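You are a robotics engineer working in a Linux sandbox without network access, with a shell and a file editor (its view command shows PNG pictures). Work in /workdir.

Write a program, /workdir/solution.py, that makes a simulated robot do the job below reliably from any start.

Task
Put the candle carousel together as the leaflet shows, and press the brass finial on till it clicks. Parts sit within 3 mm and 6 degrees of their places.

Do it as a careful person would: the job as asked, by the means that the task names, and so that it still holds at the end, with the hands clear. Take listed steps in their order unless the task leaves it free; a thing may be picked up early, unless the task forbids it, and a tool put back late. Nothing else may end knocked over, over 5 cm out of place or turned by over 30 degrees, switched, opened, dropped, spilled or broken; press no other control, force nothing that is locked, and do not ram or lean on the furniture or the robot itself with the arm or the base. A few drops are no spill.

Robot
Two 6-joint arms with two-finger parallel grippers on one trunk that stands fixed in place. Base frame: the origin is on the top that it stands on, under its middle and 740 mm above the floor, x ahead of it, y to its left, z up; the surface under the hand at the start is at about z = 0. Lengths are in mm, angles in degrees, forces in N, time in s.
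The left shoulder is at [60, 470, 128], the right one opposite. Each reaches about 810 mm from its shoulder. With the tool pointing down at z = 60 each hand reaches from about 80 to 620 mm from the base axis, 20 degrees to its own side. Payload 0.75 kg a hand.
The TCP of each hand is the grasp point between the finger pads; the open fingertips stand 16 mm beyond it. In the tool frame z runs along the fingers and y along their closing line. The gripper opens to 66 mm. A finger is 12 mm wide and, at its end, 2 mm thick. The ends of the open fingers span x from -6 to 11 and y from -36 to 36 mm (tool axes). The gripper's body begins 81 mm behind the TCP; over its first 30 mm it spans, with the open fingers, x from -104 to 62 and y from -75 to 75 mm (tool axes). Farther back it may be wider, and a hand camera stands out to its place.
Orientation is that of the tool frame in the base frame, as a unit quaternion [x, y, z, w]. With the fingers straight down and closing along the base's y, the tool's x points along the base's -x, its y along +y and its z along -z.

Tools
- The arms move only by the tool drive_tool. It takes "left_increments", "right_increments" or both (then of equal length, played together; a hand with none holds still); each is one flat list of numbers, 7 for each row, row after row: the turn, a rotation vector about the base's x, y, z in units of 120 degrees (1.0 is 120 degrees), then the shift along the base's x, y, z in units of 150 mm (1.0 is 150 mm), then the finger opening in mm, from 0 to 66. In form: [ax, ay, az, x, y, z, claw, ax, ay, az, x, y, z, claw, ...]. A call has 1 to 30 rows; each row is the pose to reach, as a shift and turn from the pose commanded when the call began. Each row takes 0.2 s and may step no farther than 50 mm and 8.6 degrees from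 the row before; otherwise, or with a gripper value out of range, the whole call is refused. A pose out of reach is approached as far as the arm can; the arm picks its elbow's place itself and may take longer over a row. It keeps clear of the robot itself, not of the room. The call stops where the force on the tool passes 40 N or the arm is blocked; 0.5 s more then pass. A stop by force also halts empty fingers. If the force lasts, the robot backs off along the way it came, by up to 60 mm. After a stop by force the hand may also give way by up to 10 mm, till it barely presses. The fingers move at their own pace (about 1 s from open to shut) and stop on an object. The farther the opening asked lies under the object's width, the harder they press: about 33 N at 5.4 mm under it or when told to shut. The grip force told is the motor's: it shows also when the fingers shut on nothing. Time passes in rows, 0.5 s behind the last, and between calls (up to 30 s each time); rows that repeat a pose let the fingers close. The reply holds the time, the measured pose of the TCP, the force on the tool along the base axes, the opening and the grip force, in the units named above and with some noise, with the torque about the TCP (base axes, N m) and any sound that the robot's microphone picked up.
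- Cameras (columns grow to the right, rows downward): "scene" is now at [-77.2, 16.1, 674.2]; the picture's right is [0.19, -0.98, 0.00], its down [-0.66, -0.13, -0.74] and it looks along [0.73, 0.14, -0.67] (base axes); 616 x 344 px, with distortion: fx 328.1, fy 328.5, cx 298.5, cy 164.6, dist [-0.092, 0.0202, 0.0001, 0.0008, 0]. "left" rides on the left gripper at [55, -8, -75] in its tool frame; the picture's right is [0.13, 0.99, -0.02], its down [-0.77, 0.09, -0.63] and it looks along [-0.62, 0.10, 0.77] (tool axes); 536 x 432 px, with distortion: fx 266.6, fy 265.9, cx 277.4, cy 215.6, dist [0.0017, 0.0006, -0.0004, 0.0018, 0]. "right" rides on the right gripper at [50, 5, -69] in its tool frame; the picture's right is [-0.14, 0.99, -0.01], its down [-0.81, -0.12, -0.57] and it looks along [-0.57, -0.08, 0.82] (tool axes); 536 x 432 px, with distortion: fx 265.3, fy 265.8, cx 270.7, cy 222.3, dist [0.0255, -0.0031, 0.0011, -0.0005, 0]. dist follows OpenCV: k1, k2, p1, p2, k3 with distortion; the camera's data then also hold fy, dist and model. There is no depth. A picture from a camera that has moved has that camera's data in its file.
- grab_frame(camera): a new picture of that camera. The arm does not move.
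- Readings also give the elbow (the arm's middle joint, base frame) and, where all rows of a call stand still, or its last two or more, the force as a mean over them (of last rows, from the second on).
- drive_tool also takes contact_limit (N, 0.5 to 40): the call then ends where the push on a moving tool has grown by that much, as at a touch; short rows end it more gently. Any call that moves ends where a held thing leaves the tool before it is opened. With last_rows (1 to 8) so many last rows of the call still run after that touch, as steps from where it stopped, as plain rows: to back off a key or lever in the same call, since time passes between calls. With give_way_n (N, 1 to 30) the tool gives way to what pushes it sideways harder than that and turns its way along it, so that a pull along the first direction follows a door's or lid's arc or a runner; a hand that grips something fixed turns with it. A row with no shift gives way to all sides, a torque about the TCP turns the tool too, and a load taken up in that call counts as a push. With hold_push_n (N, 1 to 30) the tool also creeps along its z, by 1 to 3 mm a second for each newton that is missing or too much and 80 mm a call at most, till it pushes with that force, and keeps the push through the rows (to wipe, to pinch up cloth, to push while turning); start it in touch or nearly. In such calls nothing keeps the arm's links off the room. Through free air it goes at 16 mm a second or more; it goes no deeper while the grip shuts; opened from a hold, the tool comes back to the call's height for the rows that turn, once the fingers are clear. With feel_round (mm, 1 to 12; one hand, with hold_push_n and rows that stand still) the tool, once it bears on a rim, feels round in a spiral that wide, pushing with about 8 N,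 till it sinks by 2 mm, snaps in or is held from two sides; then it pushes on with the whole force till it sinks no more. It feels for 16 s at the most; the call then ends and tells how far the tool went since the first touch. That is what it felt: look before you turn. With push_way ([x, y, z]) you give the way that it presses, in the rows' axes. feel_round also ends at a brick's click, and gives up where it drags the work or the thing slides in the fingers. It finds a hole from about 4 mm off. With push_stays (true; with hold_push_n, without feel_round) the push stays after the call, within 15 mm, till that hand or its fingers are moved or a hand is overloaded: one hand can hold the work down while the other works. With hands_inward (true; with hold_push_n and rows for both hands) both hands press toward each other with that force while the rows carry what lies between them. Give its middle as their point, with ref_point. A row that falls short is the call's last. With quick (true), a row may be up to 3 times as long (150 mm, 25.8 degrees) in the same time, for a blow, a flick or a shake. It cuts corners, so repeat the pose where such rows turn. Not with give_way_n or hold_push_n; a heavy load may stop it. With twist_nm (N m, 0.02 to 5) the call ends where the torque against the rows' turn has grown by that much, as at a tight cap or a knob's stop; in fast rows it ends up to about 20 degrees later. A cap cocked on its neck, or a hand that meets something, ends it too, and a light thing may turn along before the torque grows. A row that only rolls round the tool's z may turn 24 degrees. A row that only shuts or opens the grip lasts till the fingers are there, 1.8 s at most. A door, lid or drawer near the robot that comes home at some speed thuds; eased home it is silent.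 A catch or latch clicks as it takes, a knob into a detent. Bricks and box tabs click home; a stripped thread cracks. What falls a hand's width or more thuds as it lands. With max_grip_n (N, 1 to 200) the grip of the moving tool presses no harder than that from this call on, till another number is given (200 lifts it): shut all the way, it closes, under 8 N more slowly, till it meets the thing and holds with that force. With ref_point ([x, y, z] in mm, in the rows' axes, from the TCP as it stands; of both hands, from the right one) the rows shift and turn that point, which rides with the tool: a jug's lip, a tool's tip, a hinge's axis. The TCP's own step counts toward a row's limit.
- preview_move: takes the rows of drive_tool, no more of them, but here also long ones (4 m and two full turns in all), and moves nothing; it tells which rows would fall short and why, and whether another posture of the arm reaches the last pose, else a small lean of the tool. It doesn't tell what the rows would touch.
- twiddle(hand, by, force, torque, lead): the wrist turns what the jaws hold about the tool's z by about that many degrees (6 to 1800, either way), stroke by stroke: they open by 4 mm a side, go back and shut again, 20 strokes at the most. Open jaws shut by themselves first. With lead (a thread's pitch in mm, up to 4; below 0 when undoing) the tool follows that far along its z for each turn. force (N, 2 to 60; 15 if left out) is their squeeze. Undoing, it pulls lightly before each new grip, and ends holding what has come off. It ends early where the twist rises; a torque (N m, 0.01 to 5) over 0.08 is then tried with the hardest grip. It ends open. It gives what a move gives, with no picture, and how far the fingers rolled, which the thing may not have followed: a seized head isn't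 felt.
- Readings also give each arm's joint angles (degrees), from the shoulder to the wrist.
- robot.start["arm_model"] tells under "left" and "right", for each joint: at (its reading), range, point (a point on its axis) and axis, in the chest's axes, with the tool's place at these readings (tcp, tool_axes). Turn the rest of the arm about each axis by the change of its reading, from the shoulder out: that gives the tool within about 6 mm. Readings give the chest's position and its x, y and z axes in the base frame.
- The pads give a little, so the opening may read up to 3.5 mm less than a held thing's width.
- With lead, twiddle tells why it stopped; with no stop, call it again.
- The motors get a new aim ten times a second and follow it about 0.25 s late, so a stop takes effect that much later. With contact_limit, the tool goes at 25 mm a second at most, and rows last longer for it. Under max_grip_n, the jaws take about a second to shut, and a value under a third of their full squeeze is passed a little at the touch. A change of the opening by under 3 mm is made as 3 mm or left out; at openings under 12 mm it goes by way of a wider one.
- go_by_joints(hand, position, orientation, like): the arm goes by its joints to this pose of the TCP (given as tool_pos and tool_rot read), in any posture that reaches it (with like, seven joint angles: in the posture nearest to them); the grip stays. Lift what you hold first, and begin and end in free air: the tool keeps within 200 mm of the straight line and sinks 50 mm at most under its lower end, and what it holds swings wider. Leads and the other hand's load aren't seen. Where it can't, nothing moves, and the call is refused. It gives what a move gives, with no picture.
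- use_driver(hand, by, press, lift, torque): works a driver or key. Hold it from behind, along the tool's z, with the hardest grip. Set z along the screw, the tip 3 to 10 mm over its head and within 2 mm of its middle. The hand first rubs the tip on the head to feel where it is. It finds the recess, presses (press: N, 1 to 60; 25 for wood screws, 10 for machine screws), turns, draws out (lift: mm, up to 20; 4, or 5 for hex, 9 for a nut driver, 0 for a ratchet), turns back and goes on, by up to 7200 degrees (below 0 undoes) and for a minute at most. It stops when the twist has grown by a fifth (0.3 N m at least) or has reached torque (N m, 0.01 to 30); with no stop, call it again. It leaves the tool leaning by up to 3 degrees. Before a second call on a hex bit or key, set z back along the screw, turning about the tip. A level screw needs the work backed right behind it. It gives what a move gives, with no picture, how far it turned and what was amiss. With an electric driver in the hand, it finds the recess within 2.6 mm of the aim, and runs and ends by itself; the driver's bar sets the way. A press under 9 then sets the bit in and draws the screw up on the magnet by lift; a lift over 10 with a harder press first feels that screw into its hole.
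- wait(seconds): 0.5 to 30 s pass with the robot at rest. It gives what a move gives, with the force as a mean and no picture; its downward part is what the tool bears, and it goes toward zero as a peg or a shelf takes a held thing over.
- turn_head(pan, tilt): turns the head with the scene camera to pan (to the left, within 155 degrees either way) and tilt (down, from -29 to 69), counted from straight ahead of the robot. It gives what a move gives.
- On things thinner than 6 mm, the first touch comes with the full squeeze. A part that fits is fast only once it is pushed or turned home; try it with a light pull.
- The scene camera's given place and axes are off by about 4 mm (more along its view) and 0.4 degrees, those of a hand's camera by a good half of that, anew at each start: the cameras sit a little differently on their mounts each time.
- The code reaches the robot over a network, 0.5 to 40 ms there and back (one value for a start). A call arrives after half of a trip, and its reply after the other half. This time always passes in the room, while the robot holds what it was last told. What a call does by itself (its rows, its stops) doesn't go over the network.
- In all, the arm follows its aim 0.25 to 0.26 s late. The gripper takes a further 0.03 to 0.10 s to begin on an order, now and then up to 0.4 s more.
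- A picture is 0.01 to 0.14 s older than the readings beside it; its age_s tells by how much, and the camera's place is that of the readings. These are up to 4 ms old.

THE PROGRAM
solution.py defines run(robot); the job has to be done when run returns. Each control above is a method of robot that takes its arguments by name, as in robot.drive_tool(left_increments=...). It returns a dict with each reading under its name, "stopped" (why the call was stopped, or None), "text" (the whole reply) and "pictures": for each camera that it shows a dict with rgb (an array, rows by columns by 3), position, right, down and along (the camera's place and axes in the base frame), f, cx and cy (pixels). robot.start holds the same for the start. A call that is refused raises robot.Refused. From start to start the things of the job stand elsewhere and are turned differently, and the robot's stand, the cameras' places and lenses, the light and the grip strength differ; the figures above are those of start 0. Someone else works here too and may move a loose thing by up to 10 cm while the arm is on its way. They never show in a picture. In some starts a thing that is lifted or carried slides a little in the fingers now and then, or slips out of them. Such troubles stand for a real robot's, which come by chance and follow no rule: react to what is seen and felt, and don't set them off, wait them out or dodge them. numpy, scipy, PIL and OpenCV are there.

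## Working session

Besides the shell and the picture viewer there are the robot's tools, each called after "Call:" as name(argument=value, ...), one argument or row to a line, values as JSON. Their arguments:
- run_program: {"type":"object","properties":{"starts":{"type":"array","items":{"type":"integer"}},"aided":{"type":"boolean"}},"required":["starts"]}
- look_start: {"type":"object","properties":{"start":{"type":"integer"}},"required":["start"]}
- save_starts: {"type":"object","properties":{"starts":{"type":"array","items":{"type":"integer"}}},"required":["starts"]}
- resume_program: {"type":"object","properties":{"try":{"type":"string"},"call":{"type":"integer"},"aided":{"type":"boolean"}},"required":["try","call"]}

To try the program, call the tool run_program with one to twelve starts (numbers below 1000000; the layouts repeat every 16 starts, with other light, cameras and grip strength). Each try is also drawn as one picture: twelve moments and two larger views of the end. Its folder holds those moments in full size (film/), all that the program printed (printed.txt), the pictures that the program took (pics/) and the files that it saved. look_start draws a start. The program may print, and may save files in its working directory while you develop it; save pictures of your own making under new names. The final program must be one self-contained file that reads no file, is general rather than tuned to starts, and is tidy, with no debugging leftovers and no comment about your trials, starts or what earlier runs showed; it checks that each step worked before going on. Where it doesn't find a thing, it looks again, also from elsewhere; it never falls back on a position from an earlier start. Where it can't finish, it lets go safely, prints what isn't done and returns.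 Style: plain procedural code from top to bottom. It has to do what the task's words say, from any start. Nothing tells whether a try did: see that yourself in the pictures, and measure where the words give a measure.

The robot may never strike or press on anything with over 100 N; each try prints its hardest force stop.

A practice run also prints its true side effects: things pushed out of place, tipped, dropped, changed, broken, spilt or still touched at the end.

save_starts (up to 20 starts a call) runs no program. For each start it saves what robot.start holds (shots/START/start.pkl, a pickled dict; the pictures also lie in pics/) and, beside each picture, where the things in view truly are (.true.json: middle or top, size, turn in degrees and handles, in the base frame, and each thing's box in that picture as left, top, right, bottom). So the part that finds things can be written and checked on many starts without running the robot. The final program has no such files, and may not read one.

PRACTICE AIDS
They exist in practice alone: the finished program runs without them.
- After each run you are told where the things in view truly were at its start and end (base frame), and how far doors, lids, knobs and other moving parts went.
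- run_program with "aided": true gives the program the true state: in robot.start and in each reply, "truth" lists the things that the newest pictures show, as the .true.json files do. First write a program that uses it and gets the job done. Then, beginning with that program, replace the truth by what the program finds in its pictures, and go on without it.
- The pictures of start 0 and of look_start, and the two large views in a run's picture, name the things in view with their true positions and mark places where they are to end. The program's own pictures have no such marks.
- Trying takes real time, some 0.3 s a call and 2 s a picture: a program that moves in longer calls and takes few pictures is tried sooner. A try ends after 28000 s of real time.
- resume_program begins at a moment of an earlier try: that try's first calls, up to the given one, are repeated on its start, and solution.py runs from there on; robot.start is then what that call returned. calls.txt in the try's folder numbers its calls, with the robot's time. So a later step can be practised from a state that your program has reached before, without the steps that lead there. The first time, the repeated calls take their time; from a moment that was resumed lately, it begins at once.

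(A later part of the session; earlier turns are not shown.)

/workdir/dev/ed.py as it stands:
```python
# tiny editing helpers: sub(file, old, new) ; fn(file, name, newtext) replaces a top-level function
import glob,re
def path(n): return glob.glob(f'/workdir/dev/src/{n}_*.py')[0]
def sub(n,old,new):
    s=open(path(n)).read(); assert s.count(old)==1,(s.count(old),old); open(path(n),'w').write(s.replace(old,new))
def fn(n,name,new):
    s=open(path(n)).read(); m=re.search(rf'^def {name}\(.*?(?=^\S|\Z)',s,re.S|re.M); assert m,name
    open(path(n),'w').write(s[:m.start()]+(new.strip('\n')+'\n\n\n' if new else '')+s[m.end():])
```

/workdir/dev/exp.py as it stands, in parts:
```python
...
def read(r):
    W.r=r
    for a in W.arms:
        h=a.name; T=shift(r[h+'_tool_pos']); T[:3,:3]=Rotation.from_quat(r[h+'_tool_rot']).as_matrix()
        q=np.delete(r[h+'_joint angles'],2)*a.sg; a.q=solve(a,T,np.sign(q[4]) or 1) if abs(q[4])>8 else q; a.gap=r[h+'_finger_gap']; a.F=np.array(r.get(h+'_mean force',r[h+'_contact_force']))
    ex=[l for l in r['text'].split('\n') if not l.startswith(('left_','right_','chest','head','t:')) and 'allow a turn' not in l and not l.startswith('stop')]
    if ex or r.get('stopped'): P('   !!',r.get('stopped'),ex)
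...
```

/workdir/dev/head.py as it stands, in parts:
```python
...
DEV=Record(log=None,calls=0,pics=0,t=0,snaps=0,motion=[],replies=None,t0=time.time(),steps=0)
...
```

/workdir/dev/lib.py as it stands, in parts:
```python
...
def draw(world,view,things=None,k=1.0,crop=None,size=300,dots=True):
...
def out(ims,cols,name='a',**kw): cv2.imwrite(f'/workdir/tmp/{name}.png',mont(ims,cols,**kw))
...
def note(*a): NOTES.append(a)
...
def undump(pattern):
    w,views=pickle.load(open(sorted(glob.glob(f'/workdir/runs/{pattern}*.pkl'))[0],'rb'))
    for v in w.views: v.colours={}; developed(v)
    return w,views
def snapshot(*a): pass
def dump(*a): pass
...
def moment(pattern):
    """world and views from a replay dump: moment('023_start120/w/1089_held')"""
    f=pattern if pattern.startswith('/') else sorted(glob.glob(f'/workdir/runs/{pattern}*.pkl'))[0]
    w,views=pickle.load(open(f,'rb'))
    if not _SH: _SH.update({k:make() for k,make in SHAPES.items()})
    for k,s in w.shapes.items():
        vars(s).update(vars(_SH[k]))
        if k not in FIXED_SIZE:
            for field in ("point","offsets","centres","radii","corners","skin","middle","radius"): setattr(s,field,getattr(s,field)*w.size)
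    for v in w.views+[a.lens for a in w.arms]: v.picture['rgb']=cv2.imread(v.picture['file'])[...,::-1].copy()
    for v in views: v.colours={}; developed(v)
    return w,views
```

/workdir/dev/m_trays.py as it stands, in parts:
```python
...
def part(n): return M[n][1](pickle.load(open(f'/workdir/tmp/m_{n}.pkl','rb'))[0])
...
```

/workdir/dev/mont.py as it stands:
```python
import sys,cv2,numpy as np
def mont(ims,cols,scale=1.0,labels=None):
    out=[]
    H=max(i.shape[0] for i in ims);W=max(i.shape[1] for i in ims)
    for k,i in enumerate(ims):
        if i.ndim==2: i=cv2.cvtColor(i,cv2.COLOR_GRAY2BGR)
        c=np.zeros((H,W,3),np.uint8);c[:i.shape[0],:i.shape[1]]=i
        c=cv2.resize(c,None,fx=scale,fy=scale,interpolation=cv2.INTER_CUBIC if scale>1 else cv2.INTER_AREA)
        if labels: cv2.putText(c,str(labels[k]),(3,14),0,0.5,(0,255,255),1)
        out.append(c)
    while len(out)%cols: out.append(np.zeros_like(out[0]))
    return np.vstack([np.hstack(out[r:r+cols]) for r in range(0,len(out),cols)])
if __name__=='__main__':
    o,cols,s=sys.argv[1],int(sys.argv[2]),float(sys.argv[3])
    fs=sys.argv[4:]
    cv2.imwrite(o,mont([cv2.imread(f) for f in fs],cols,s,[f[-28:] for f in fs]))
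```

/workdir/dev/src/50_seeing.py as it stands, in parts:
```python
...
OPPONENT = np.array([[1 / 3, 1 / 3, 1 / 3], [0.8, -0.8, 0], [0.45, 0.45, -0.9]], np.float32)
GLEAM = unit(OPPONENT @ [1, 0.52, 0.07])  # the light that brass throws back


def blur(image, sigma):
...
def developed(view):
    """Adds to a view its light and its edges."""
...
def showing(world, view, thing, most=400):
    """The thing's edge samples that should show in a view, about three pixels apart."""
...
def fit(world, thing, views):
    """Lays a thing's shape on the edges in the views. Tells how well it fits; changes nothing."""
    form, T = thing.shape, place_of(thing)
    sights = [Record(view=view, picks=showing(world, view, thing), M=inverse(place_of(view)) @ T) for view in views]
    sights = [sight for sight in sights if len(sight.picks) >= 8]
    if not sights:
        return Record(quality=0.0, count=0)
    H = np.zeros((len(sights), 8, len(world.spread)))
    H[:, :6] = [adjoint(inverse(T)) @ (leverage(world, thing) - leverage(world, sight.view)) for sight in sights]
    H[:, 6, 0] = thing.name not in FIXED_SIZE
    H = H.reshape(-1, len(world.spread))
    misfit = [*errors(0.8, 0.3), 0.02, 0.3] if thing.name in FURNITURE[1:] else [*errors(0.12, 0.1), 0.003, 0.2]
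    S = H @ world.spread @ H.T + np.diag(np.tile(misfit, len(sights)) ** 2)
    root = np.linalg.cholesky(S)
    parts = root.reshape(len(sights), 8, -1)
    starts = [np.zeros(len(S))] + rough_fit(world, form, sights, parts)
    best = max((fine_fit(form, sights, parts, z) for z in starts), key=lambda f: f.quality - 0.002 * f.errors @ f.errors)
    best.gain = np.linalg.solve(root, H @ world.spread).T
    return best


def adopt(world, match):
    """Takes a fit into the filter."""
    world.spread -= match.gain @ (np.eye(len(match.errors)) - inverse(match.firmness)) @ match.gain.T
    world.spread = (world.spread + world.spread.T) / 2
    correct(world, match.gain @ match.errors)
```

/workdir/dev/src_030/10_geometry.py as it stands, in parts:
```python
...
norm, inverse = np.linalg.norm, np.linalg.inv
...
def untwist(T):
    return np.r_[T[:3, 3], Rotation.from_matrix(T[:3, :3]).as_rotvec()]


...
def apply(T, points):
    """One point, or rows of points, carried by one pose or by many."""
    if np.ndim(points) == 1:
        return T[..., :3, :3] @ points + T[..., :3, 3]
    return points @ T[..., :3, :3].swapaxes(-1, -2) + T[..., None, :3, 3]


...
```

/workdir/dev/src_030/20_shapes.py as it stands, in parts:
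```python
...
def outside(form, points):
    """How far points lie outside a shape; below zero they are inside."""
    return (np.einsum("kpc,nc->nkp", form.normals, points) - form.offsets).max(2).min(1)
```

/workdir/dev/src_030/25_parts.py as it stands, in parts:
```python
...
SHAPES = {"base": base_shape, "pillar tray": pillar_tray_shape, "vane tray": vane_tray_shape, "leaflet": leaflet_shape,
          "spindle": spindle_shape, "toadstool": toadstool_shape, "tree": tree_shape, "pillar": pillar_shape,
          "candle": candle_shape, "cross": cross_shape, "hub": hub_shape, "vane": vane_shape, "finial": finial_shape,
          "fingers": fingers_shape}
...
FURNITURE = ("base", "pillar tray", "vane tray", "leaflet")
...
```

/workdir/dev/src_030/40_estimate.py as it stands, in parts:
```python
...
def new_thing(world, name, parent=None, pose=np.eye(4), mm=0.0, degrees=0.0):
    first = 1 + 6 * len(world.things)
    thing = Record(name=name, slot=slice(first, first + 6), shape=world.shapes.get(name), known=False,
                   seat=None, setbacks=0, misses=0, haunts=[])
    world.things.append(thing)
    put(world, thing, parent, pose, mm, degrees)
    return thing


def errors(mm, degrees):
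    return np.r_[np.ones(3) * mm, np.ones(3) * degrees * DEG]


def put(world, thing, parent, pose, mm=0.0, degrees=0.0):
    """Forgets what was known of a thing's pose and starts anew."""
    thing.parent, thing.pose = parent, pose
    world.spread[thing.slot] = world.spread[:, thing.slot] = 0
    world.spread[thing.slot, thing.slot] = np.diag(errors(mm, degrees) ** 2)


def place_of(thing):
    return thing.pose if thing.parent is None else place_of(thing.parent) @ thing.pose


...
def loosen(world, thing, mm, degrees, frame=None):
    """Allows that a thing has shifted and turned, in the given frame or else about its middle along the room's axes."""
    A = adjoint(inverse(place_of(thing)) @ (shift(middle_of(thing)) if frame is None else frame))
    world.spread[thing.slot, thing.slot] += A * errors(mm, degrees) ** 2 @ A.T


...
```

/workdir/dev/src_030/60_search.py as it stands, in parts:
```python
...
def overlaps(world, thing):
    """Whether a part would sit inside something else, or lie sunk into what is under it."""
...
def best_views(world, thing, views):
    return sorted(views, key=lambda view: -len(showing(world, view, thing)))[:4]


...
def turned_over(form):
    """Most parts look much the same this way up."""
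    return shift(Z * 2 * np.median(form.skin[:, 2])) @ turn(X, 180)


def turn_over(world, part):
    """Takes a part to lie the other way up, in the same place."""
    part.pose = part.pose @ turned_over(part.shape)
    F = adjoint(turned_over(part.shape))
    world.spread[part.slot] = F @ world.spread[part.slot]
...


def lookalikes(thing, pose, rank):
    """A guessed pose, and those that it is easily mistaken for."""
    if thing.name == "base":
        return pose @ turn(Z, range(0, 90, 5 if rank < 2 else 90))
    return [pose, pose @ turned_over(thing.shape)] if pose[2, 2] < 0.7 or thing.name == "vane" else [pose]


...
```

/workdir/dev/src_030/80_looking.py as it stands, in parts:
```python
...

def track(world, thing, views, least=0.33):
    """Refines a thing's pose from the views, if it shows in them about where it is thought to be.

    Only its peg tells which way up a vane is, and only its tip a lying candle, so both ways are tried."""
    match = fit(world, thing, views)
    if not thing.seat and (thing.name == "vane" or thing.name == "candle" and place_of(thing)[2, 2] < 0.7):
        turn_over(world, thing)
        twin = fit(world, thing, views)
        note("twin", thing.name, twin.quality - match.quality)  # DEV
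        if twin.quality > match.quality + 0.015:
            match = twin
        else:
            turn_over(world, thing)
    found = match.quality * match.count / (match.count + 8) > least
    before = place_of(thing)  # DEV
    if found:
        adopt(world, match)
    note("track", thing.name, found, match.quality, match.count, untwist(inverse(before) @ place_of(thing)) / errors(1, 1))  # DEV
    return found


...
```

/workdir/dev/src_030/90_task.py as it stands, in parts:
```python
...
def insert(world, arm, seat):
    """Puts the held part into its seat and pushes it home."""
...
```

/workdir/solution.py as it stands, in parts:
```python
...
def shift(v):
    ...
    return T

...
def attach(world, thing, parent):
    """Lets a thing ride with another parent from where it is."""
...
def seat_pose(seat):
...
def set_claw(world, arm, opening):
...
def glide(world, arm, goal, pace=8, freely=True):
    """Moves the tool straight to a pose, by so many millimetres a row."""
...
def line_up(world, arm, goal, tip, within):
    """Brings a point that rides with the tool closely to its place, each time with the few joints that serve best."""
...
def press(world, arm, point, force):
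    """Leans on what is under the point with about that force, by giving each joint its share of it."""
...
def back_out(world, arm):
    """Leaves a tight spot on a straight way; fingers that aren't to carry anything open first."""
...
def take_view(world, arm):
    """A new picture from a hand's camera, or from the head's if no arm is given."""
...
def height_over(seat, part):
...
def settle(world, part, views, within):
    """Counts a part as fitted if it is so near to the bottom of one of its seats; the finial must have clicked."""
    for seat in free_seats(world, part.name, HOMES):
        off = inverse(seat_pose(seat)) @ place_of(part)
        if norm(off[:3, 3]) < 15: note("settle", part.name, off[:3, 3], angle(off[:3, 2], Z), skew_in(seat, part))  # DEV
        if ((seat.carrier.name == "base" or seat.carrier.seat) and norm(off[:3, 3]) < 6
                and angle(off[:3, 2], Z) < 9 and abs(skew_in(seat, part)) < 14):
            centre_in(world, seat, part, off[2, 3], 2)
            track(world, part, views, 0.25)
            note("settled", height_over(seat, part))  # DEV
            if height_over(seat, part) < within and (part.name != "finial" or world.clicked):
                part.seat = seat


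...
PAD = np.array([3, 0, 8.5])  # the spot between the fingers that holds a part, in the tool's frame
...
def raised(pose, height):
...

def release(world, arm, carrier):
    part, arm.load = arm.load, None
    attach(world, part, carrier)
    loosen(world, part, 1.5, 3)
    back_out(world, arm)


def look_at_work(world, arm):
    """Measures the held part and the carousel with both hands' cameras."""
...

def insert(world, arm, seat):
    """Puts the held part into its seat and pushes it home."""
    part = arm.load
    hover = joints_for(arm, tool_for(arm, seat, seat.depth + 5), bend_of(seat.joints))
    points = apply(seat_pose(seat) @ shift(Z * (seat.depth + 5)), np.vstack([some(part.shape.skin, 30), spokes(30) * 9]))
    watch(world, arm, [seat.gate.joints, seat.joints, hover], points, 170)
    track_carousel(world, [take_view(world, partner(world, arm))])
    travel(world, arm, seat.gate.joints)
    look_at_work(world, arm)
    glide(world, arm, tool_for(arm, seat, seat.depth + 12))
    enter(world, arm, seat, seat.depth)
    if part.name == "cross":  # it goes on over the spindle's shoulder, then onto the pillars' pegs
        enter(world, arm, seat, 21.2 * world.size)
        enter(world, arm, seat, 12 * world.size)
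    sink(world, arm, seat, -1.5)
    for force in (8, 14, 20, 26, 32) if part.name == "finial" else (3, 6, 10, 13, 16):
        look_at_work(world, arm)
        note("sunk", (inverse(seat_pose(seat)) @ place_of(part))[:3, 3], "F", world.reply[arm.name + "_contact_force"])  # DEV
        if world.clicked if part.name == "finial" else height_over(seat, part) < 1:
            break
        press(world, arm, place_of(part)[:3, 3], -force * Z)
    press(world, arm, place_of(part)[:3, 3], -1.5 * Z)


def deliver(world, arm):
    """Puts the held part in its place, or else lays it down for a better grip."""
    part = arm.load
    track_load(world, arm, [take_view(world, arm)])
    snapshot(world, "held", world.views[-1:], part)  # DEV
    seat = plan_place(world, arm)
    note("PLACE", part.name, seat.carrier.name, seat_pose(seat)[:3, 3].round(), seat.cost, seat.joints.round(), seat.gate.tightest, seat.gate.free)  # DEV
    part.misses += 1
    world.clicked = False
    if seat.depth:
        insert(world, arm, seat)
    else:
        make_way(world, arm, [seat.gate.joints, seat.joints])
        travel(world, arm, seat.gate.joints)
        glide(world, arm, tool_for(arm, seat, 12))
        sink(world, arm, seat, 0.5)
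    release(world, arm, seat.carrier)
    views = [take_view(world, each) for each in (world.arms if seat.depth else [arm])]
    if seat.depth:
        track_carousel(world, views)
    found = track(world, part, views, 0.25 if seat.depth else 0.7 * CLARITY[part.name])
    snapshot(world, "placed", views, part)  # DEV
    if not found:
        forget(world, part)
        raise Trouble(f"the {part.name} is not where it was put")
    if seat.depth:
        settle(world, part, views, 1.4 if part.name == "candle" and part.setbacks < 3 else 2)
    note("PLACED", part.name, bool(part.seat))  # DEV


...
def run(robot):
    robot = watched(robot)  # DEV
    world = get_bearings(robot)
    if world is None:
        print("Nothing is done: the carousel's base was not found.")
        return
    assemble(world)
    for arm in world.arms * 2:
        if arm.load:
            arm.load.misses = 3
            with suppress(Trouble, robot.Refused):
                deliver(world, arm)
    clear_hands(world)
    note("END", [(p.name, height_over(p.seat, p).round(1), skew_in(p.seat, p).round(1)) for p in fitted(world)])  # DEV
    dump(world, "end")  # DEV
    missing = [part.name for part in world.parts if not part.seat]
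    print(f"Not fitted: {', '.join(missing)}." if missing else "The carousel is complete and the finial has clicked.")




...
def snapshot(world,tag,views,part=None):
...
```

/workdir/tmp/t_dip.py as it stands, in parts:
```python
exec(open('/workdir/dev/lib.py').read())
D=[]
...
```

```bash
cd /workdir && python3 - <<'E'
import sys; sys.path.insert(0,'dev')
from ed import *
sub(50,"""    if not sights:
        return Record(quality=0.0, count=0)""","""    if not sights:
        return NO_MATCH""")
sub(50,"""# the light that brass throws back
""","""# the light that brass throws back
NO_MATCH = Record(quality=0.0, count=0, hits=np.zeros(0), points=np.zeros((0, 3)))
""")
sub(40,"seat=None, setbacks=0, misses=0, haunts=[])","seat=None, setbacks=0, misses=0, sureness=0, haunts=[])")
fn(60,"try_at","")
sub(60,'''def lookalikes(thing, pose, rank):''','''def fit_either_way(world, thing, views):
    """Only its peg tells which way up a vane is, and only its ends a lying candle; what shows of them is added up over time."""
    if thing.seat or not (thing.name == "vane" or thing.name == "candle" and place_of(thing)[2, 2] < 0.7):
        return fit(world, thing, views)
    matches, sureness = [], min(thing.sureness, 8)
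    for sign in (1, -1):
        matches.append(fit(world, thing, views))
        telling = outside(thing.shape, apply(turned_over(thing.shape), matches[-1].points)) > 1.5
        sureness += sign * (matches[-1].hits[telling] - 0.3).sum()
        turn_over(world, thing)
    if thing.known: note("twin", thing.name, thing.sureness, sureness)  # DEV
    thing.sureness = abs(sureness)
    if sureness < 0:
        turn_over(world, thing)
    return matches[int(sureness < 0)]


def try_at(world, thing, pose, views):
    """Fits a thing of unknown place near a pose, in the views that show most of it."""
    put(world, thing, world.table, inverse(place_of(world.table)) @ pose)
    loosen(world, thing, *(((12, 12, 0), (0, 0, 2)) if thing.name in FURNITURE else (3, 6)))
    thing.sureness = 0
    return NO_MATCH if overlaps(world, thing) else fit_either_way(world, thing, best_views(world, thing, views))


def lookalikes(thing, pose, rank):''')
sub(60,""" if pose[2, 2] < 0.7 or thing.name == "vane" else [pose]""",""" if pose[2, 2] < 0.7 and thing.name not in ("vane", "candle") else [pose]""")
fn(80,"track",'''
def track(world, thing, views, least=0.33):
    """Refines a thing's pose from the views, if it shows in them about where it is thought to be."""
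    match = fit_either_way(world, thing, views)
    found = match.quality * match.count / (match.count + 8) > least
    before = place_of(thing)  # DEV
    if found:
        adopt(world, match)
    note("track", thing.name, found, match.quality, match.count, untwist(inverse(before) @ place_of(thing)) / errors(1, 1))  # DEV
    return found
''')
E
python3 - <<'E'
import sys; sys.path.insert(0,'/workdir/dev')
from lib import *
for n in('vane','candle'): print(turned_over(SHAPES[n]())[2,3])
E
for r in runs/024_* runs/026_* runs/030_*; do echo $r $(grep -h "PLACE [a-z]* table" $r/log.txt | sed 's/\[ */[/g; s/  */ /g' | awk '{printf "%s z%s c%s; ",$3,$7,$8}') $(grep -c thud $r/log.txt); done
```

```text
11.55
64.3
runs/024_start128 vane z58.] c21.40; 0
runs/024_start129 vane z9.] c3.20; 0
runs/024_start130 0
runs/024_start131 vane z8.] c4.11; vane z16.] c3.52; 0
runs/024_start132 vane z17.] c4.05; vane z19.] c4.25; 0
runs/024_start133 0
runs/024_start134 vane z19.] c6.55; 0
runs/024_start135 0
runs/026_start144 vane z12.] c6.89; 0
runs/026_start145 vane z8.] c5.90; 0
runs/026_start146 0
runs/026_start147 vane z8.] c5.43; 0
runs/026_start152 vane z74.] c34.24; vane z13.] c5.14; finial z3.] c6.69; 0
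runs/026_start153 0
runs/026_start154 vane z22.] c8.42; vane z11.] c6.20; 0
runs/026_start156 vane z14.] c6.54; vane z29.] c10.03; 0
runs/030_start148 vane z21.] c8.17; vane z14.] c6.73; 0
runs/030_start149 finial z5.] c48.46; 0
runs/030_start150 vane z20.] c7.93; 0
runs/030_start151 0
runs/030_start155 0
runs/030_start157 pillar z2.] c7.74; 0
runs/030_start160 vane z60.] c32.34; 0
runs/030_start172 vane z10.] c6.69; vane z69.] c35.03; vane z13.] c4.36; vane z74.] c100.68; 1
```

```bash
cd /workdir && grep -n -B1 -A22 "^def finger\|^FINGER\|^def hand_balls" dev/src/*.py | cut -d: -f2- | cut -c1-170 | sed 's/^dev[^ ]*-[0-9]*-//' | head -70; grep -n -A22 "^def way_out" dev/src/70_room.py | cut -c1-170
```

```text
85:def fingers_shape():
    """The outline of the wide open fingers, as the hand's own camera sees it."""
    pieces, facing = [], unit([0.6, 0, -0.8])

        a, b, c, d, e = corners = np.array([(-21.49, 38.58, -40), (-1.26, 32.87, 15.61), (8.61, 32.87, 15.61),
                                            (8.61, 35.1, 15.61), (14.66, 48.78, -15)]) * [1, side, 1]
        edges = [line(*ends, facing, facing, outward, CREASE, GREY)
                 for ends, outward in (((a, b), -Y * side), ((b, c), -Y * side), ((d, e), X))]
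        pieces.append((np.vstack(edges), [((corners + corners.mean(0)) / 2, GREY)]))
    return shape(*pieces)


 base_shape, "pillar tray": pillar_tray_shape, "vane tray": vane_tray_shape, "leaflet": leaflet_shape,
 spindle_shape, "toadstool": toadstool_shape, "tree": tree_shape, "pillar": pillar_shape,
 candle_shape, "cross": cross_shape, "hub": hub_shape, "vane": vane_shape, "finial": finial_shape,
 fingers_shape}
FIXED_SIZE = ("leaflet", "fingers")
FURNITURE = ("base", "pillar tray", "vane tray", "leaflet")
STEPS = (("spindle", 1), ("tree", 1), ("toadstool", 1), ("pillar", 4), ("candle", 4), ("cross", 1), ("hub", 1),
         ("vane", 6), ("finial", 1))

# The ways in which things can rest; parts are laid down in the first.
 turn(Y, tilts) for name, tilts in (
--

71:def finger_balls():
    """One finger, with its pad's tip at y = 0."""
    layers = []

        low, high, inner, outer = (np.interp(-z, (-15.6, 15, 30, 46, 60), side) for side in (
            (-2, -13.5, -19.5, -26, -21), (9.5, 17, 22, 32, 24), (0, 3.1, 4.6, 6, 6), (2, 17, 24, 28, 28)))
        r = (outer - inner) / 2
        layers.append(balls(r * 1.1, (low + r, high - r), (inner + r * 1.1,) * 2, (z, z)))
    return np.vstack(layers)


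82:FINGER = finger_balls()
GRIPPER = np.vstack([balls(13, (-9, 12), (-66, 66), (-89, -89)), balls(12.5, (30, 51), (0, 0), (-84, -84)),
                     balls(20, (-45, -2), (0, 0), (-117, -117)), balls(25, (-94, -72), (-4, 4), (-122, -116)),
                     balls(36, (0, 0), (0, 0), (-170, -150))])
LINKS = ((1, np.array([(*(UPPER_ARM * share + Y * y), 27) for share in np.linspace(0.3, 1, 8) for y in (-31, 0, 31)])),
         (2, np.vstack([[(0, side * np.interp(z, (45, 200), (33, 5)), z, 28) for z in range(30, 200, 30) for side in (-1, 1)],
                        balls(32, (18, 18), (0, 0), (30, 180)), balls(38, (0, 0), (0, 0), (200, 300))])),
         (3, np.array([(0, y, z, 26) for y in (-29, 29) for z in (-35, 0)])))



    """The gripper with its fingers and its cameras, in the tool's frame."""
    finger = FINGER + [0, gap / 2, 0, 0]
    return np.vstack([finger, finger * [1, -1, 1, 1], GRIPPER])


98:def hand_balls(gap):
    """The same with the cleft between the fingers' roots filled, as things jam there."""
    return np.vstack([visible_hand(gap), balls(12, (-11, 16), (-gap / 2, gap / 2), (-64, -50))])



3])
], (*middles.shape[:-1], 1))], -1)



    """The whole arm in the room, for any number of postures, with the given balls at its tool."""
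    chain = arm.parent.pose @ frames(arm, joints)
, :], bulk) for j, bulk in ((5, hand), *LINKS)], -2)


69:def way_out(room, arm, joints, bulk):
70-    """The best straight way from a posture into the open: where it ends, and its tightest spot."""
71-    tool, lengths = tool_at(arm, joints), np.arange(7, 170, 7)
72-    back, home = -tool[:3, 2], unit((SHOULDERS[arm.name] - tool[:3, 3]) * [1, 1, 0])
73-    ways = unit([Z, Z + back, back, back * [1, 1, 0.3], 2 * Z + home, Z + home])
74-    paths = joints_for(arm, shift(ways[:, None] * lengths[:, None]) @ tool, bend_of(joints))
75-    smooth = abs(np.diff(paths, axis=1, prepend=np.broadcast_to(joints, (len(ways), 1, 6)))).max(2) < 15
76-    paths[~(smooth & (leeway(paths) > min(0, leeway(joints) - 1)))] = np.nan
77-    free = clearance(room, arm, paths, bulk)
78-    tightest = np.minimum.accumulate(free, axis=1)
79-    merits = 25 * np.tanh(tightest / 6) + np.minimum(tightest, 14) + 0.6 * free - 0.03 * lengths
80-    best = np.unravel_index(merits.argmax(), merits.shape)
81-    return Record(joints=paths[best], tightest=tightest[best], free=free[best])
82-
83-
84-def route(room, arm, start, goal, bulk):
85-    """Postures to pass on the way from one posture to another, by the least detour that is free; loads stay over the table."""
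86-    def tightest(a, b):
87-        return clearance(room, arm, np.linspace(a, b, int(abs(b - a) @ [0.5, 0.5, 0.4, 0.15, 0.2, 0.1]) + 2), bulk).min()
88-
89-    def detour(height):
90-        stops = start + (goal - start) * np.sort(np.clip(random.uniform(-0.5, 1.5, (random.integers(1, 3), 6)), 0, 1), 0)
91-        stops[:, 1:3] -= random.uniform((0.2, -0.7), (1, 0.7), (len(stops), 2)) * height
```

```bash
cd /workdir && python3 - <<'E'
import sys; sys.path.insert(0,'dev')
from ed import *
fn(90,"release",'''
def release(world, arm, carrier):
    if arm.load:
        attach(world, arm.load, carrier)
        loosen(world, arm.load, 1.5, 3)
        arm.load = None
    back_out(world, arm)
''')
sub(90,'''def insert(world, arm, seat):''','''def push_home(world, arm, seat):
    """Presses the held part harder and harder while it is seen to stand proud."""
    for force in (3, 6, 10, 13, 16):
        look_at_work(world, arm)
        note("sunk", (inverse(seat_pose(seat)) @ place_of(arm.load))[:3, 3], "F", world.reply[arm.name + "_contact_force"])  # DEV
        if height_over(seat, arm.load) < 1:
            break
        press(world, arm, place_of(arm.load)[:3, 3], -force * Z)
    press(world, arm, place_of(arm.load)[:3, 3], -1.5 * Z)


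def press_till_click(world, arm, point, forces):
    for force in forces:
        if not world.clicked and arm.lift < 31:
            press(world, arm, point, -force * Z)
            note("pressed", force, place_of(arm.hand)[:3, 3] - point, "F", world.reply[arm.name + "_contact_force"], arm.gap)  # DEV
    press(world, arm, point, -1.5 * Z)


def click_on(world, arm, seat):
    """Presses the finial on: first as it is held, then from above with the fingertips, which cannot slide down it."""
    tool, crown = place_of(arm.hand), apply(place_of(arm.load), Z * 35.8 * world.size)
    tool = shift(crown - min(apply(tool, FINGERTIP), key=lambda corner: corner[2])) @ tool
    try:
        press_till_click(world, arm, crown, FIRST)
        if not world.clicked:
            release(world, arm, seat.carrier)
            set_claw(world, arm, 8)
            glide(world, arm, raised(tool, 8))
            line_up(world, arm, raised(tool, 3), PAD, 0.5)
            glide(world, arm, raised(tool, -1.5), 3, freely=False)
            snapshot(world, "tips", [take_view(world, each) for each in world.arms], world.parts[-1])  # DEV
            press_till_click(world, arm, crown, (14, 20, 25, 30, 35))
            snapshot(world, "tips", [take_view(world, each) for each in world.arms], world.parts[-1])  # DEV
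    finally:
        release(world, arm, seat.carrier)


def insert(world, arm, seat):''')
s=open(path(90)).read()
a=s.index('    for force in (8, 14, 20, 26, 32) if part.name'); b=s.index('def deliver')
s=s[:a]+'''    if part.name == "finial":
        click_on(world, arm, seat)
    else:
        push_home(world, arm, seat)


'''+s[b:]
s=s.replace("The carousel is complete and the finial has clicked.","The carousel is complete, with the finial pressed home.")
open(path(90),'w').write(s)
sub(80,'''the finial must have clicked."""''','''a finial whose click wasn't heard must sit right down."""''')
sub(80,'''if height_over(seat, part) < within and (part.name != "finial" or world.clicked):''','''if height_over(seat, part) < (0.6 if part.name == "finial" and not world.clicked else within):''')
E
grep -l "^FINGER = " dev/src/*; sed -i 's/^FINGER = finger_balls()/FINGER, FINGERTIP = finger_balls(), np.array([(-1.3, 0, 15.6), (8.6, 0, 15.6)])/' dev/src/30_kinematics.py; grep -n "FINGERTIP" dev/src/*; cat dev/mk.sh; awk 'length>135' dev/src/*.py | grep -v "# DEV" | cut -c1-200; bash dev/mk.sh "FIRST=()"; python3 -m pyflakes solution.py 2>&1 | head; python3 -c "import ast;ast.parse(open('solution.py').read())"
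```

```text
dev/src/30_kinematics.py
dev/src/30_kinematics.py:82:FINGER, FINGERTIP = finger_balls(), np.array([(-1.3, 0, 15.6), (8.6, 0, 15.6)])
dev/src/90_task.py:143:    tool = shift(crown - min(apply(tool, FINGERTIP), key=lambda corner: corner[2])) @ tool
#!/bin/bash
# mk.sh [extra python]: dev build ;  mk.sh final: stripped build
cd /workdir
if [ "$1" = final ]; then cat dev/src/*.py | grep -v '# DEV$' > solution.py; else cat dev/src/*.py dev/head.py > solution.py; echo "$1" >> solution.py; fi
python3 -c "import ast;ast.parse(open('solution.py').read())"; wc -l solution.py
    """Counts a part as fitted if it is so near to the bottom of one of its seats; a finial whose click wasn't heard must sit right down."""
2370 solution.py
python3.13: No module named pyflakes
```

```bash
cd /workdir && cat tmp/t7.py | cut -c1-220; ls runs/030_start160/*.pkl | xargs -n1 basename | tr '\n' ' '; cat > tmp/t31.py <<'E'
import sys; sys.path.insert(0,'/workdir/dev')
from lib import *
w,views=undump('030_start160/world_1[12]*_survey')
print(len(views)); out([draw(w,v,crop=((351,28,38),90),size=320,dots=False) for v in views],3)
E
python3 tmp/t31.py
```

```text
# search benchmark: all candidates with truth labels
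import sys; sys.path.insert(0,'dev')
import lib
from lib import *
from multiprocessing import Pool
def job(f):
    s=int(re.search(r'start(\d+)',f)[1]); ref=fresh(s%16); w,views=undump(f[5:-4]); rows=[]; t0=time.time()
    old=lib.best_guesses; cur={}
    def bg(world,name,views,count):
        p,sc=old(world,name,views,count); cur['p'],cur['s']=p,sc; return p,sc
    ot=lib.try_at
    def ta(world,thing,pose,views):
        m=ot(world,thing,pose,views)
        if m.count:
            mid=apply(pose,thing.shape.middle); i=norm(apply(cur['p'],thing.shape.middle)-mid,axis=1).argmin()
            d,a=min((norm((middle_of(b)-mid)[:2]),angle(place_of(b)[:3,2],pose[:3,2])) for b in named(ref,thing.name))
            rows.append((s,thing.name,cur['s'][i],m.quality,m.count,d,a,mid,pose[2,2]))
        return m
    lib.best_guesses,lib.try_at=bg,ta; lo=lib.look_over; lib.look_over=lambda *a:views
    try: survey(w,10)
    finally: lib.best_guesses,lib.try_at,lib.look_over=old,ot,lo
    o=f'{s}({s%16}) {time.time()-t0:.0f}s missing {[b.name for b in w.bodies if not b.known]}'; used=[]
    for b in w.bodies:
        if b.known and b.name!='leaflet':
            r=min((r for r in named(ref,b.name) if not any(r is u for u in used)),key=lambda r:norm(middle_of(r)-middle_of(b))); d=norm((middle_of(r)-middle_of(b))[:2]); a=angle(place_of(r)[:3,2],place_of(b)[:3,2])
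            if d<15: used.append(r)
            if d>15 or 25<a<(155 if b.name in('pillar','cross') else 181): o+=f' | {b.name} {middle_of(b).round()} d{d:.0f} a{a:.0f}'
    return o,rows
if __name__=='__main__':
    fs=[sorted(g)[0] for p in sys.argv[1:] for d in sorted(glob.glob('runs/'+p)) if (g:=glob.glob(d+'/world_*survey.pkl'))]; R=[]
    for o,rows in Pool(2).imap(job,fs): print(o,flush=True); R+=rows
    pickle.dump(R,open('tmp/cands.pkl','wb'))
motion.pkl replies.pkl snaps.pkl world_0058_survey.pkl world_0069_survey.pkl world_0085_survey.pkl world_0119_survey.pkl world_0596_trouble.pkl world_0608_survey.pkl world_0684_survey.pkl world_0824_trouble.pkl world_0836_survey.pkl world_1158_trouble.pkl world_1170_survey.pkl world_1203_survey.pkl world_1255_survey.pkl world_1273_trouble.pkl world_1283_survey.pkl world_1306_survey.pkl world_1357_survey.pkl world_1375_trouble.pkl world_1385_survey.pkl world_1417_survey.pkl world_1460_survey.pkl world_1477_trouble.pkl world_1488_survey.pkl world_1519_survey.pkl world_1568_survey.pkl world_1585_trouble.pkl world_1595_survey.pkl world_1629_survey.pkl world_1679_survey.pkl world_1697_trouble.pkl world_1707_survey.pkl world_1741_survey.pkl world_1784_survey.pkl world_1784_trouble.pkl world_1795_survey.pkl world_1829_survey.pkl world_1880_survey.pkl world_1890_trouble.pkl world_1900_survey.pkl world_1932_survey.pkl world_1984_survey.pkl world_2003_trouble.pkl world_2004_end.pkl 5
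```

View /workdir/tmp/a.png

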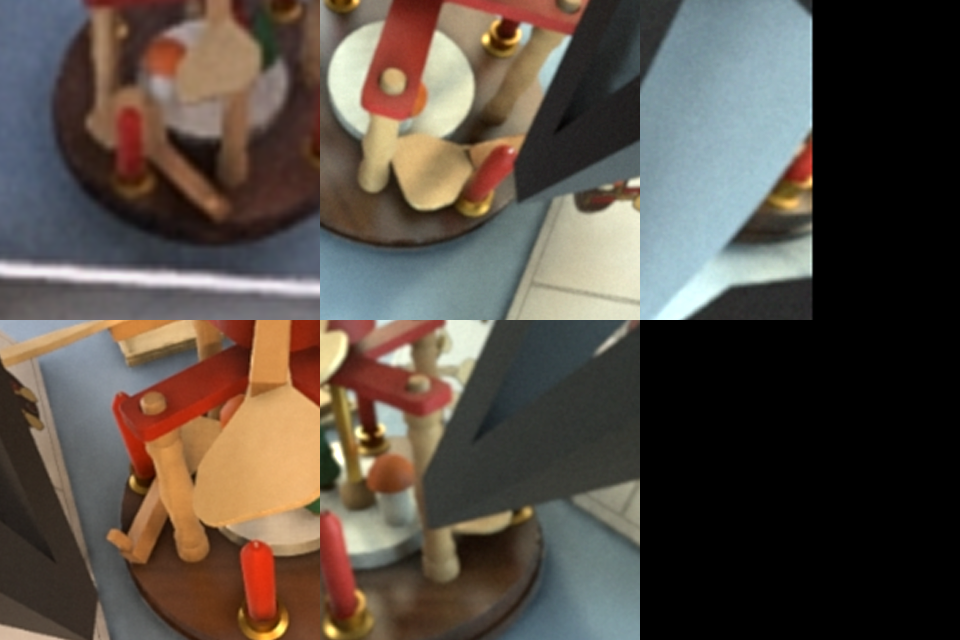

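```bash
cd /workdir && sed -i 's/    """Counts a part as fitted if it is so near to the bottom of one of its seats; a finial whose click wasn.t heard must sit right down."""/    """Counts a part as fitted if it is so near to the bottom of a seat; a finial whose click wasn'"'"'t heard must sit right down."""/' dev/src/80_looking.py && grep -n "find candle\|hunch\|=== step 1 \|=== step 2 \|still candle" runs/030_start160/log.txt | head -40 | cut -c1-150; timeout 570 python3 tmp/t7.py '030_start1[4-5]*' '030_start160' '026_start152' '026_start154' '023_start12[03]'
```

```text
69:#58 find candle [ 429. -177.   50.] 1.00 0.73 166 1.02
70:#58 find candle [ 437. -338.   41.] 0.95 0.66 147 0.95
71:#58 find candle [ 434. -235.   50.] 1.00 0.60 160 0.90
87:#58 === step 1 t 65.30 real 335 cpu 83 size 92.84 seated 0 unknown ['candle']
117:#69 still candle 0.65 120
118:#69 still candle 0.73 137
119:#69 still candle 0.46 97
173:#85 still candle 0.72 129
174:#85 still candle 0.69 100
175:#85 still candle 0.57 150
265:#119 still candle 0.83 160
266:#119 still candle 0.75 157
267:#119 still candle 0.51 140
294:#129 === step 2 t 225.80 real 540 cpu 143 size 92.89 seated 0 unknown ['candle']
1094:#608 still candle 0.82 139
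1095:#608 still candle 0.84 107
1096:#608 still candle 0.80 129
1107:#608 find candle [ 437. -289.   38.] 1.00 0.78 143 1.07
1262:#684 still candle 0.77 122
1263:#684 still candle 0.81 119
1264:#684 still candle 0.81 99
1265:#684 still candle 0.81 107
1538:#836 still candle 0.76 92
1539:#836 still candle 0.75 74
1540:#836 still candle 0.77 72
1541:#836 still candle 0.79 81
2390:#1170 still candle 0.77 80
2391:#1170 still candle 0.57 94
2392:#1170 still candle 0.66 66
2393:#1170 still candle 0.79 56
2413:#1170 hunch vane [ 537.97 -211.17   25.98]
2429:#1179 hunch vane [613.15 240.81  25.36]
2488:#1203 still candle 0.77 119
2489:#1203 still candle 0.61 134
2490:#1203 still candle 0.60 145
2491:#1203 still candle 0.66 75
2511:#1203 hunch vane [487.81 302.84  32.85]
2528:#1213 hunch vane [605.39 287.04  33.98]
2623:#1255 still candle 0.80 173
2624:#1255 still candle 0.79 162
148(4) 52s missing []
149(5) 52s missing [] | spindle [ 527. -443.   27.] d23 a1 | candle [ 391. -269.   37.] d24 a0 | cross [ 535. -312.   18.] d21 a179 | hub [574. 360.   4.] d3 a180 | vane [418.  72.  28.] d161 a1
150(6) 51s missing [] | vane [469. 144.  25.] d47 a1 | finial [339. 430.   4.] d223 a114
151(7) 64s missing [] | tree [324. 451.  32.] d28 a0 | finial [633. 477.   5.] d102 a52
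155(11) 54s missing [] | spindle [ 503. -297.   21.] d60 a0
157(13) 52s missing []
160(0) 109s missing ['candle']multiprocessing.pool.RemoteTraceback: 
"""
Traceback (most recent call last):
  File "/workdir/tmp/t7.py", line 20, in job
    try: survey(w,10)
         ~~~~~~^^^^^^
  File "/workdir/dev/src/80_looking.py", line 210, in survey
    find_the_rest(world, views)
    ~~~~~~~~~~~~~^^^^^^^^^^^^^^
  File "/workdir/dev/src/80_looking.py", line 175, in find_the_rest
    find(world, name, views, 0.6)
    ~~~~^^^^^^^^^^^^^^^^^^^^^^^^^
  File "/workdir/dev/src/60_search.py", line 264, in find
    world.hunches[name] = hunches[:2 * len(missing)]
    ^^^^^^^^^^^^^
AttributeError: 'types.SimpleNamespace' object has no attribute 'hunches'
"""

The above exception was the direct cause of the following exception:

Traceback (most recent call last):
  File "/workdir/tmp/t7.py", line 31, in <module>
    for o,rows in Pool(2).imap(job,fs): print(o,flush=True); R+=rows
                  ~~~~~~~~~~~~^^^^^^^^
AttributeError: 'types.SimpleNamespace' object has no attribute 'hunches'
```

```bash
cd /workdir && sed -i "s/    for v in w.views: v.colours={}; developed(v)\n    return w,views/X/" dev/lib.py && python3 - <<'E'
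s=open('/workdir/dev/lib.py').read()
s=s.replace("    for v in w.views: v.colours={}; developed(v)\n","    for v in w.views: v.colours={}; developed(v)\n    patch(w)\n").replace("    for v in views: v.colours={}; developed(v)\n","    for v in views: v.colours={}; developed(v)\n    patch(w)\n")
s+="""def patch(w):
    vars(w).setdefault('hunches',{})
    for t in w.things: vars(t).setdefault('sureness',0); vars(t).setdefault('haunts',[])
"""
open('/workdir/dev/lib.py','w').write(s)
E
grep -n "^#58 " runs/030_start160/log.txt | cut -c1-130; cat > tmp/t31.py <<'E'
import sys; sys.path.insert(0,'/workdir/dev')
from lib import *
w,views=undump('030_start160/world_0119_survey')
views=sorted(views,key=lambda v:-len(showing(w,v,w.bodies[1])))[:4]
out([draw(w,v,crop=((470,-270,20),170),size=520) for v in views],2)
E
python3 tmp/t31.py
```

```text
56:#58 track base True 0.73 251 [-0.14  0.05  0.21  0.    0.   -0.01]
57:#58 still base 0.53 1391
58:#58 spin base 0.00 0.21 0.21
59:#58 find pillar tray [ 473. -255.    8.] 1.00 0.49 1428 1.10
60:#58 find vane tray [518. 289.   8.] 1.00 0.56 1361 1.27
61:#58 find spindle [ 555. -315.   30.] 1.00 0.75 775 1.07
62:#58 spin spindle 58.00 0.34 0.04
63:#58 track spindle True 0.76 921 [-0.04 -0.06 -0.    0.02  0.   -0.39]
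64:#58 find cross [ 547. -195.   23.] 1.00 0.84 1080 1.16
65:#58 find hub [639. 467.   6.] 1.00 0.81 456 1.15
66:#58 spin hub 0.00 0.32 0.32
67:#58 find toadstool [417. 491.  31.] 1.00 0.79 164 1.06
68:#58 find tree [463. 463.  25.] 1.00 0.53 191 0.98
69:#58 find candle [ 429. -177.   50.] 1.00 0.73 166 1.02
70:#58 find candle [ 437. -338.   41.] 0.95 0.66 147 0.95
71:#58 find candle [ 434. -235.   50.] 1.00 0.60 160 0.90
72:#58 find pillar [ 369. -183.   69.] 1.00 0.67 415 1.27
73:#58 find pillar [ 382. -348.   69.] 1.00 0.55 281 1.01
74:#58 find pillar [ 370. -239.   70.] 1.00 0.60 268 0.93
75:#58 find vane [583. 318.  29.] 1.00 0.76 391 1.06
76:#58 find vane [630.  98.   6.] 0.83 0.75 389 1.07
77:#58 find vane [449. 327.  32.] 0.98 0.76 417 1.05
78:#58 find vane [443. 210.  28.] 0.98 0.75 535 1.05
79:#58 find vane [579. 260.  28.] 0.99 0.75 415 0.99
80:#58 find vane [445. 267.  30.] 1.00 0.66 467 0.91
81:#58 find finial [542. 454.  11.] 0.13 0.61 143 0.99
82:#58 spin spindle 0.00 0.34 0.34
83:#58 spin hub 0.00 0.32 0.32
84:#58 find pillar [ 374. -290.   71.] 0.99 0.52 230 0.93
85:#58 spin spindle 0.00 0.34 0.34
86:#58 spin hub 0.00 0.32 0.32
87:#58 === step 1 t 65.30 real 335 cpu 83 size 92.84 seated 0 unknown ['candle']
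```

View /workdir/tmp/a.png

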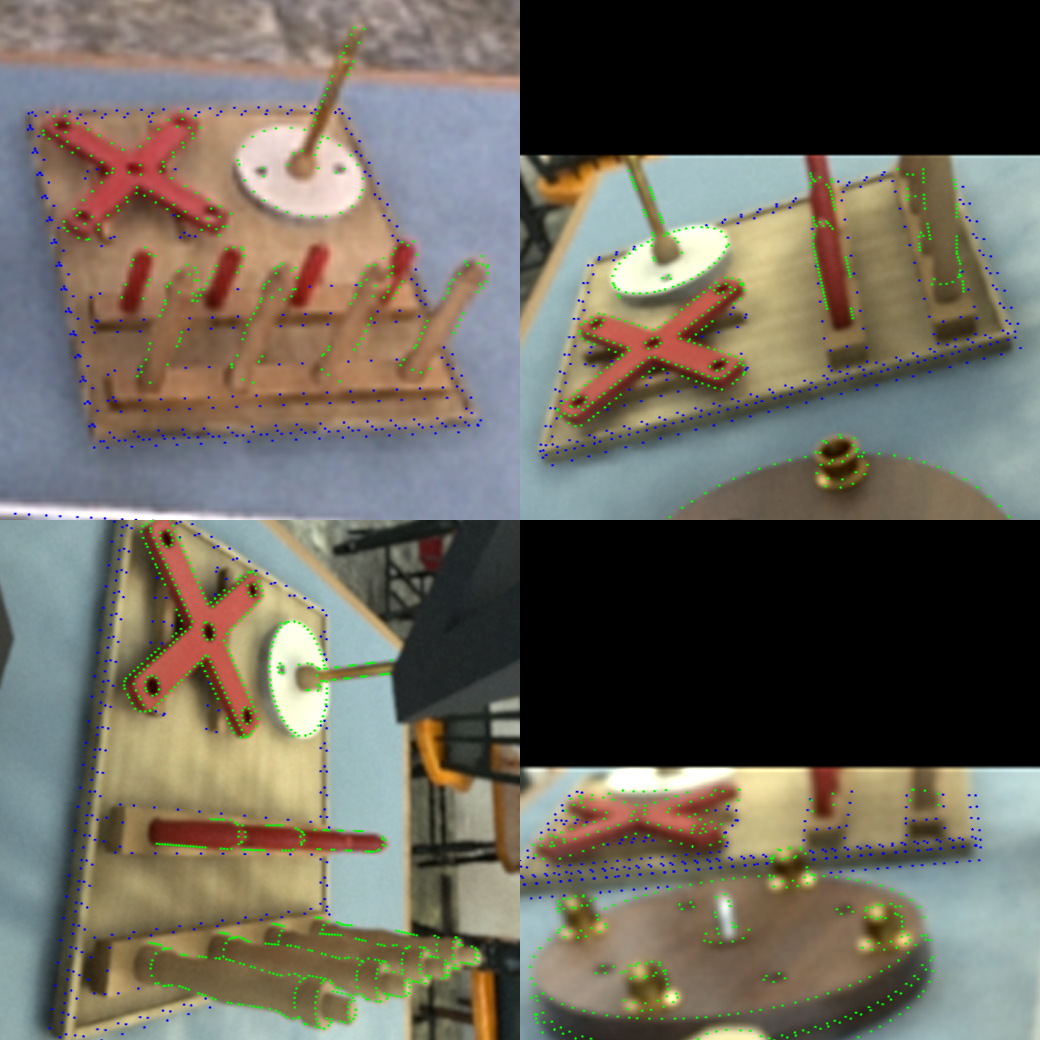

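```bash
cd /workdir && bash dev/mk.sh "FIRST=()" && rm -rf dev/src_031 && cp -r dev/src dev/src_031; timeout 500 python3 tmp/t7.py '026_start152' '026_start154' '023_start12[03]' '024_start13[12]'
```

```text
2370 solution.py
152(8) 52s missing [] | vane [649.  64.   1.] d4 a179
154(10) 47s missing []
120(8) 90s missing ['pillar'] | vane [652.  61.  -1.] d8 a180
123(11) 54s missing []
131(3) 57s missing [] | vane [662.  55.   1.] d249 a30 | finial [653. 253.  10.] d293 a45
132(4) 99s missing ['spindle']
```

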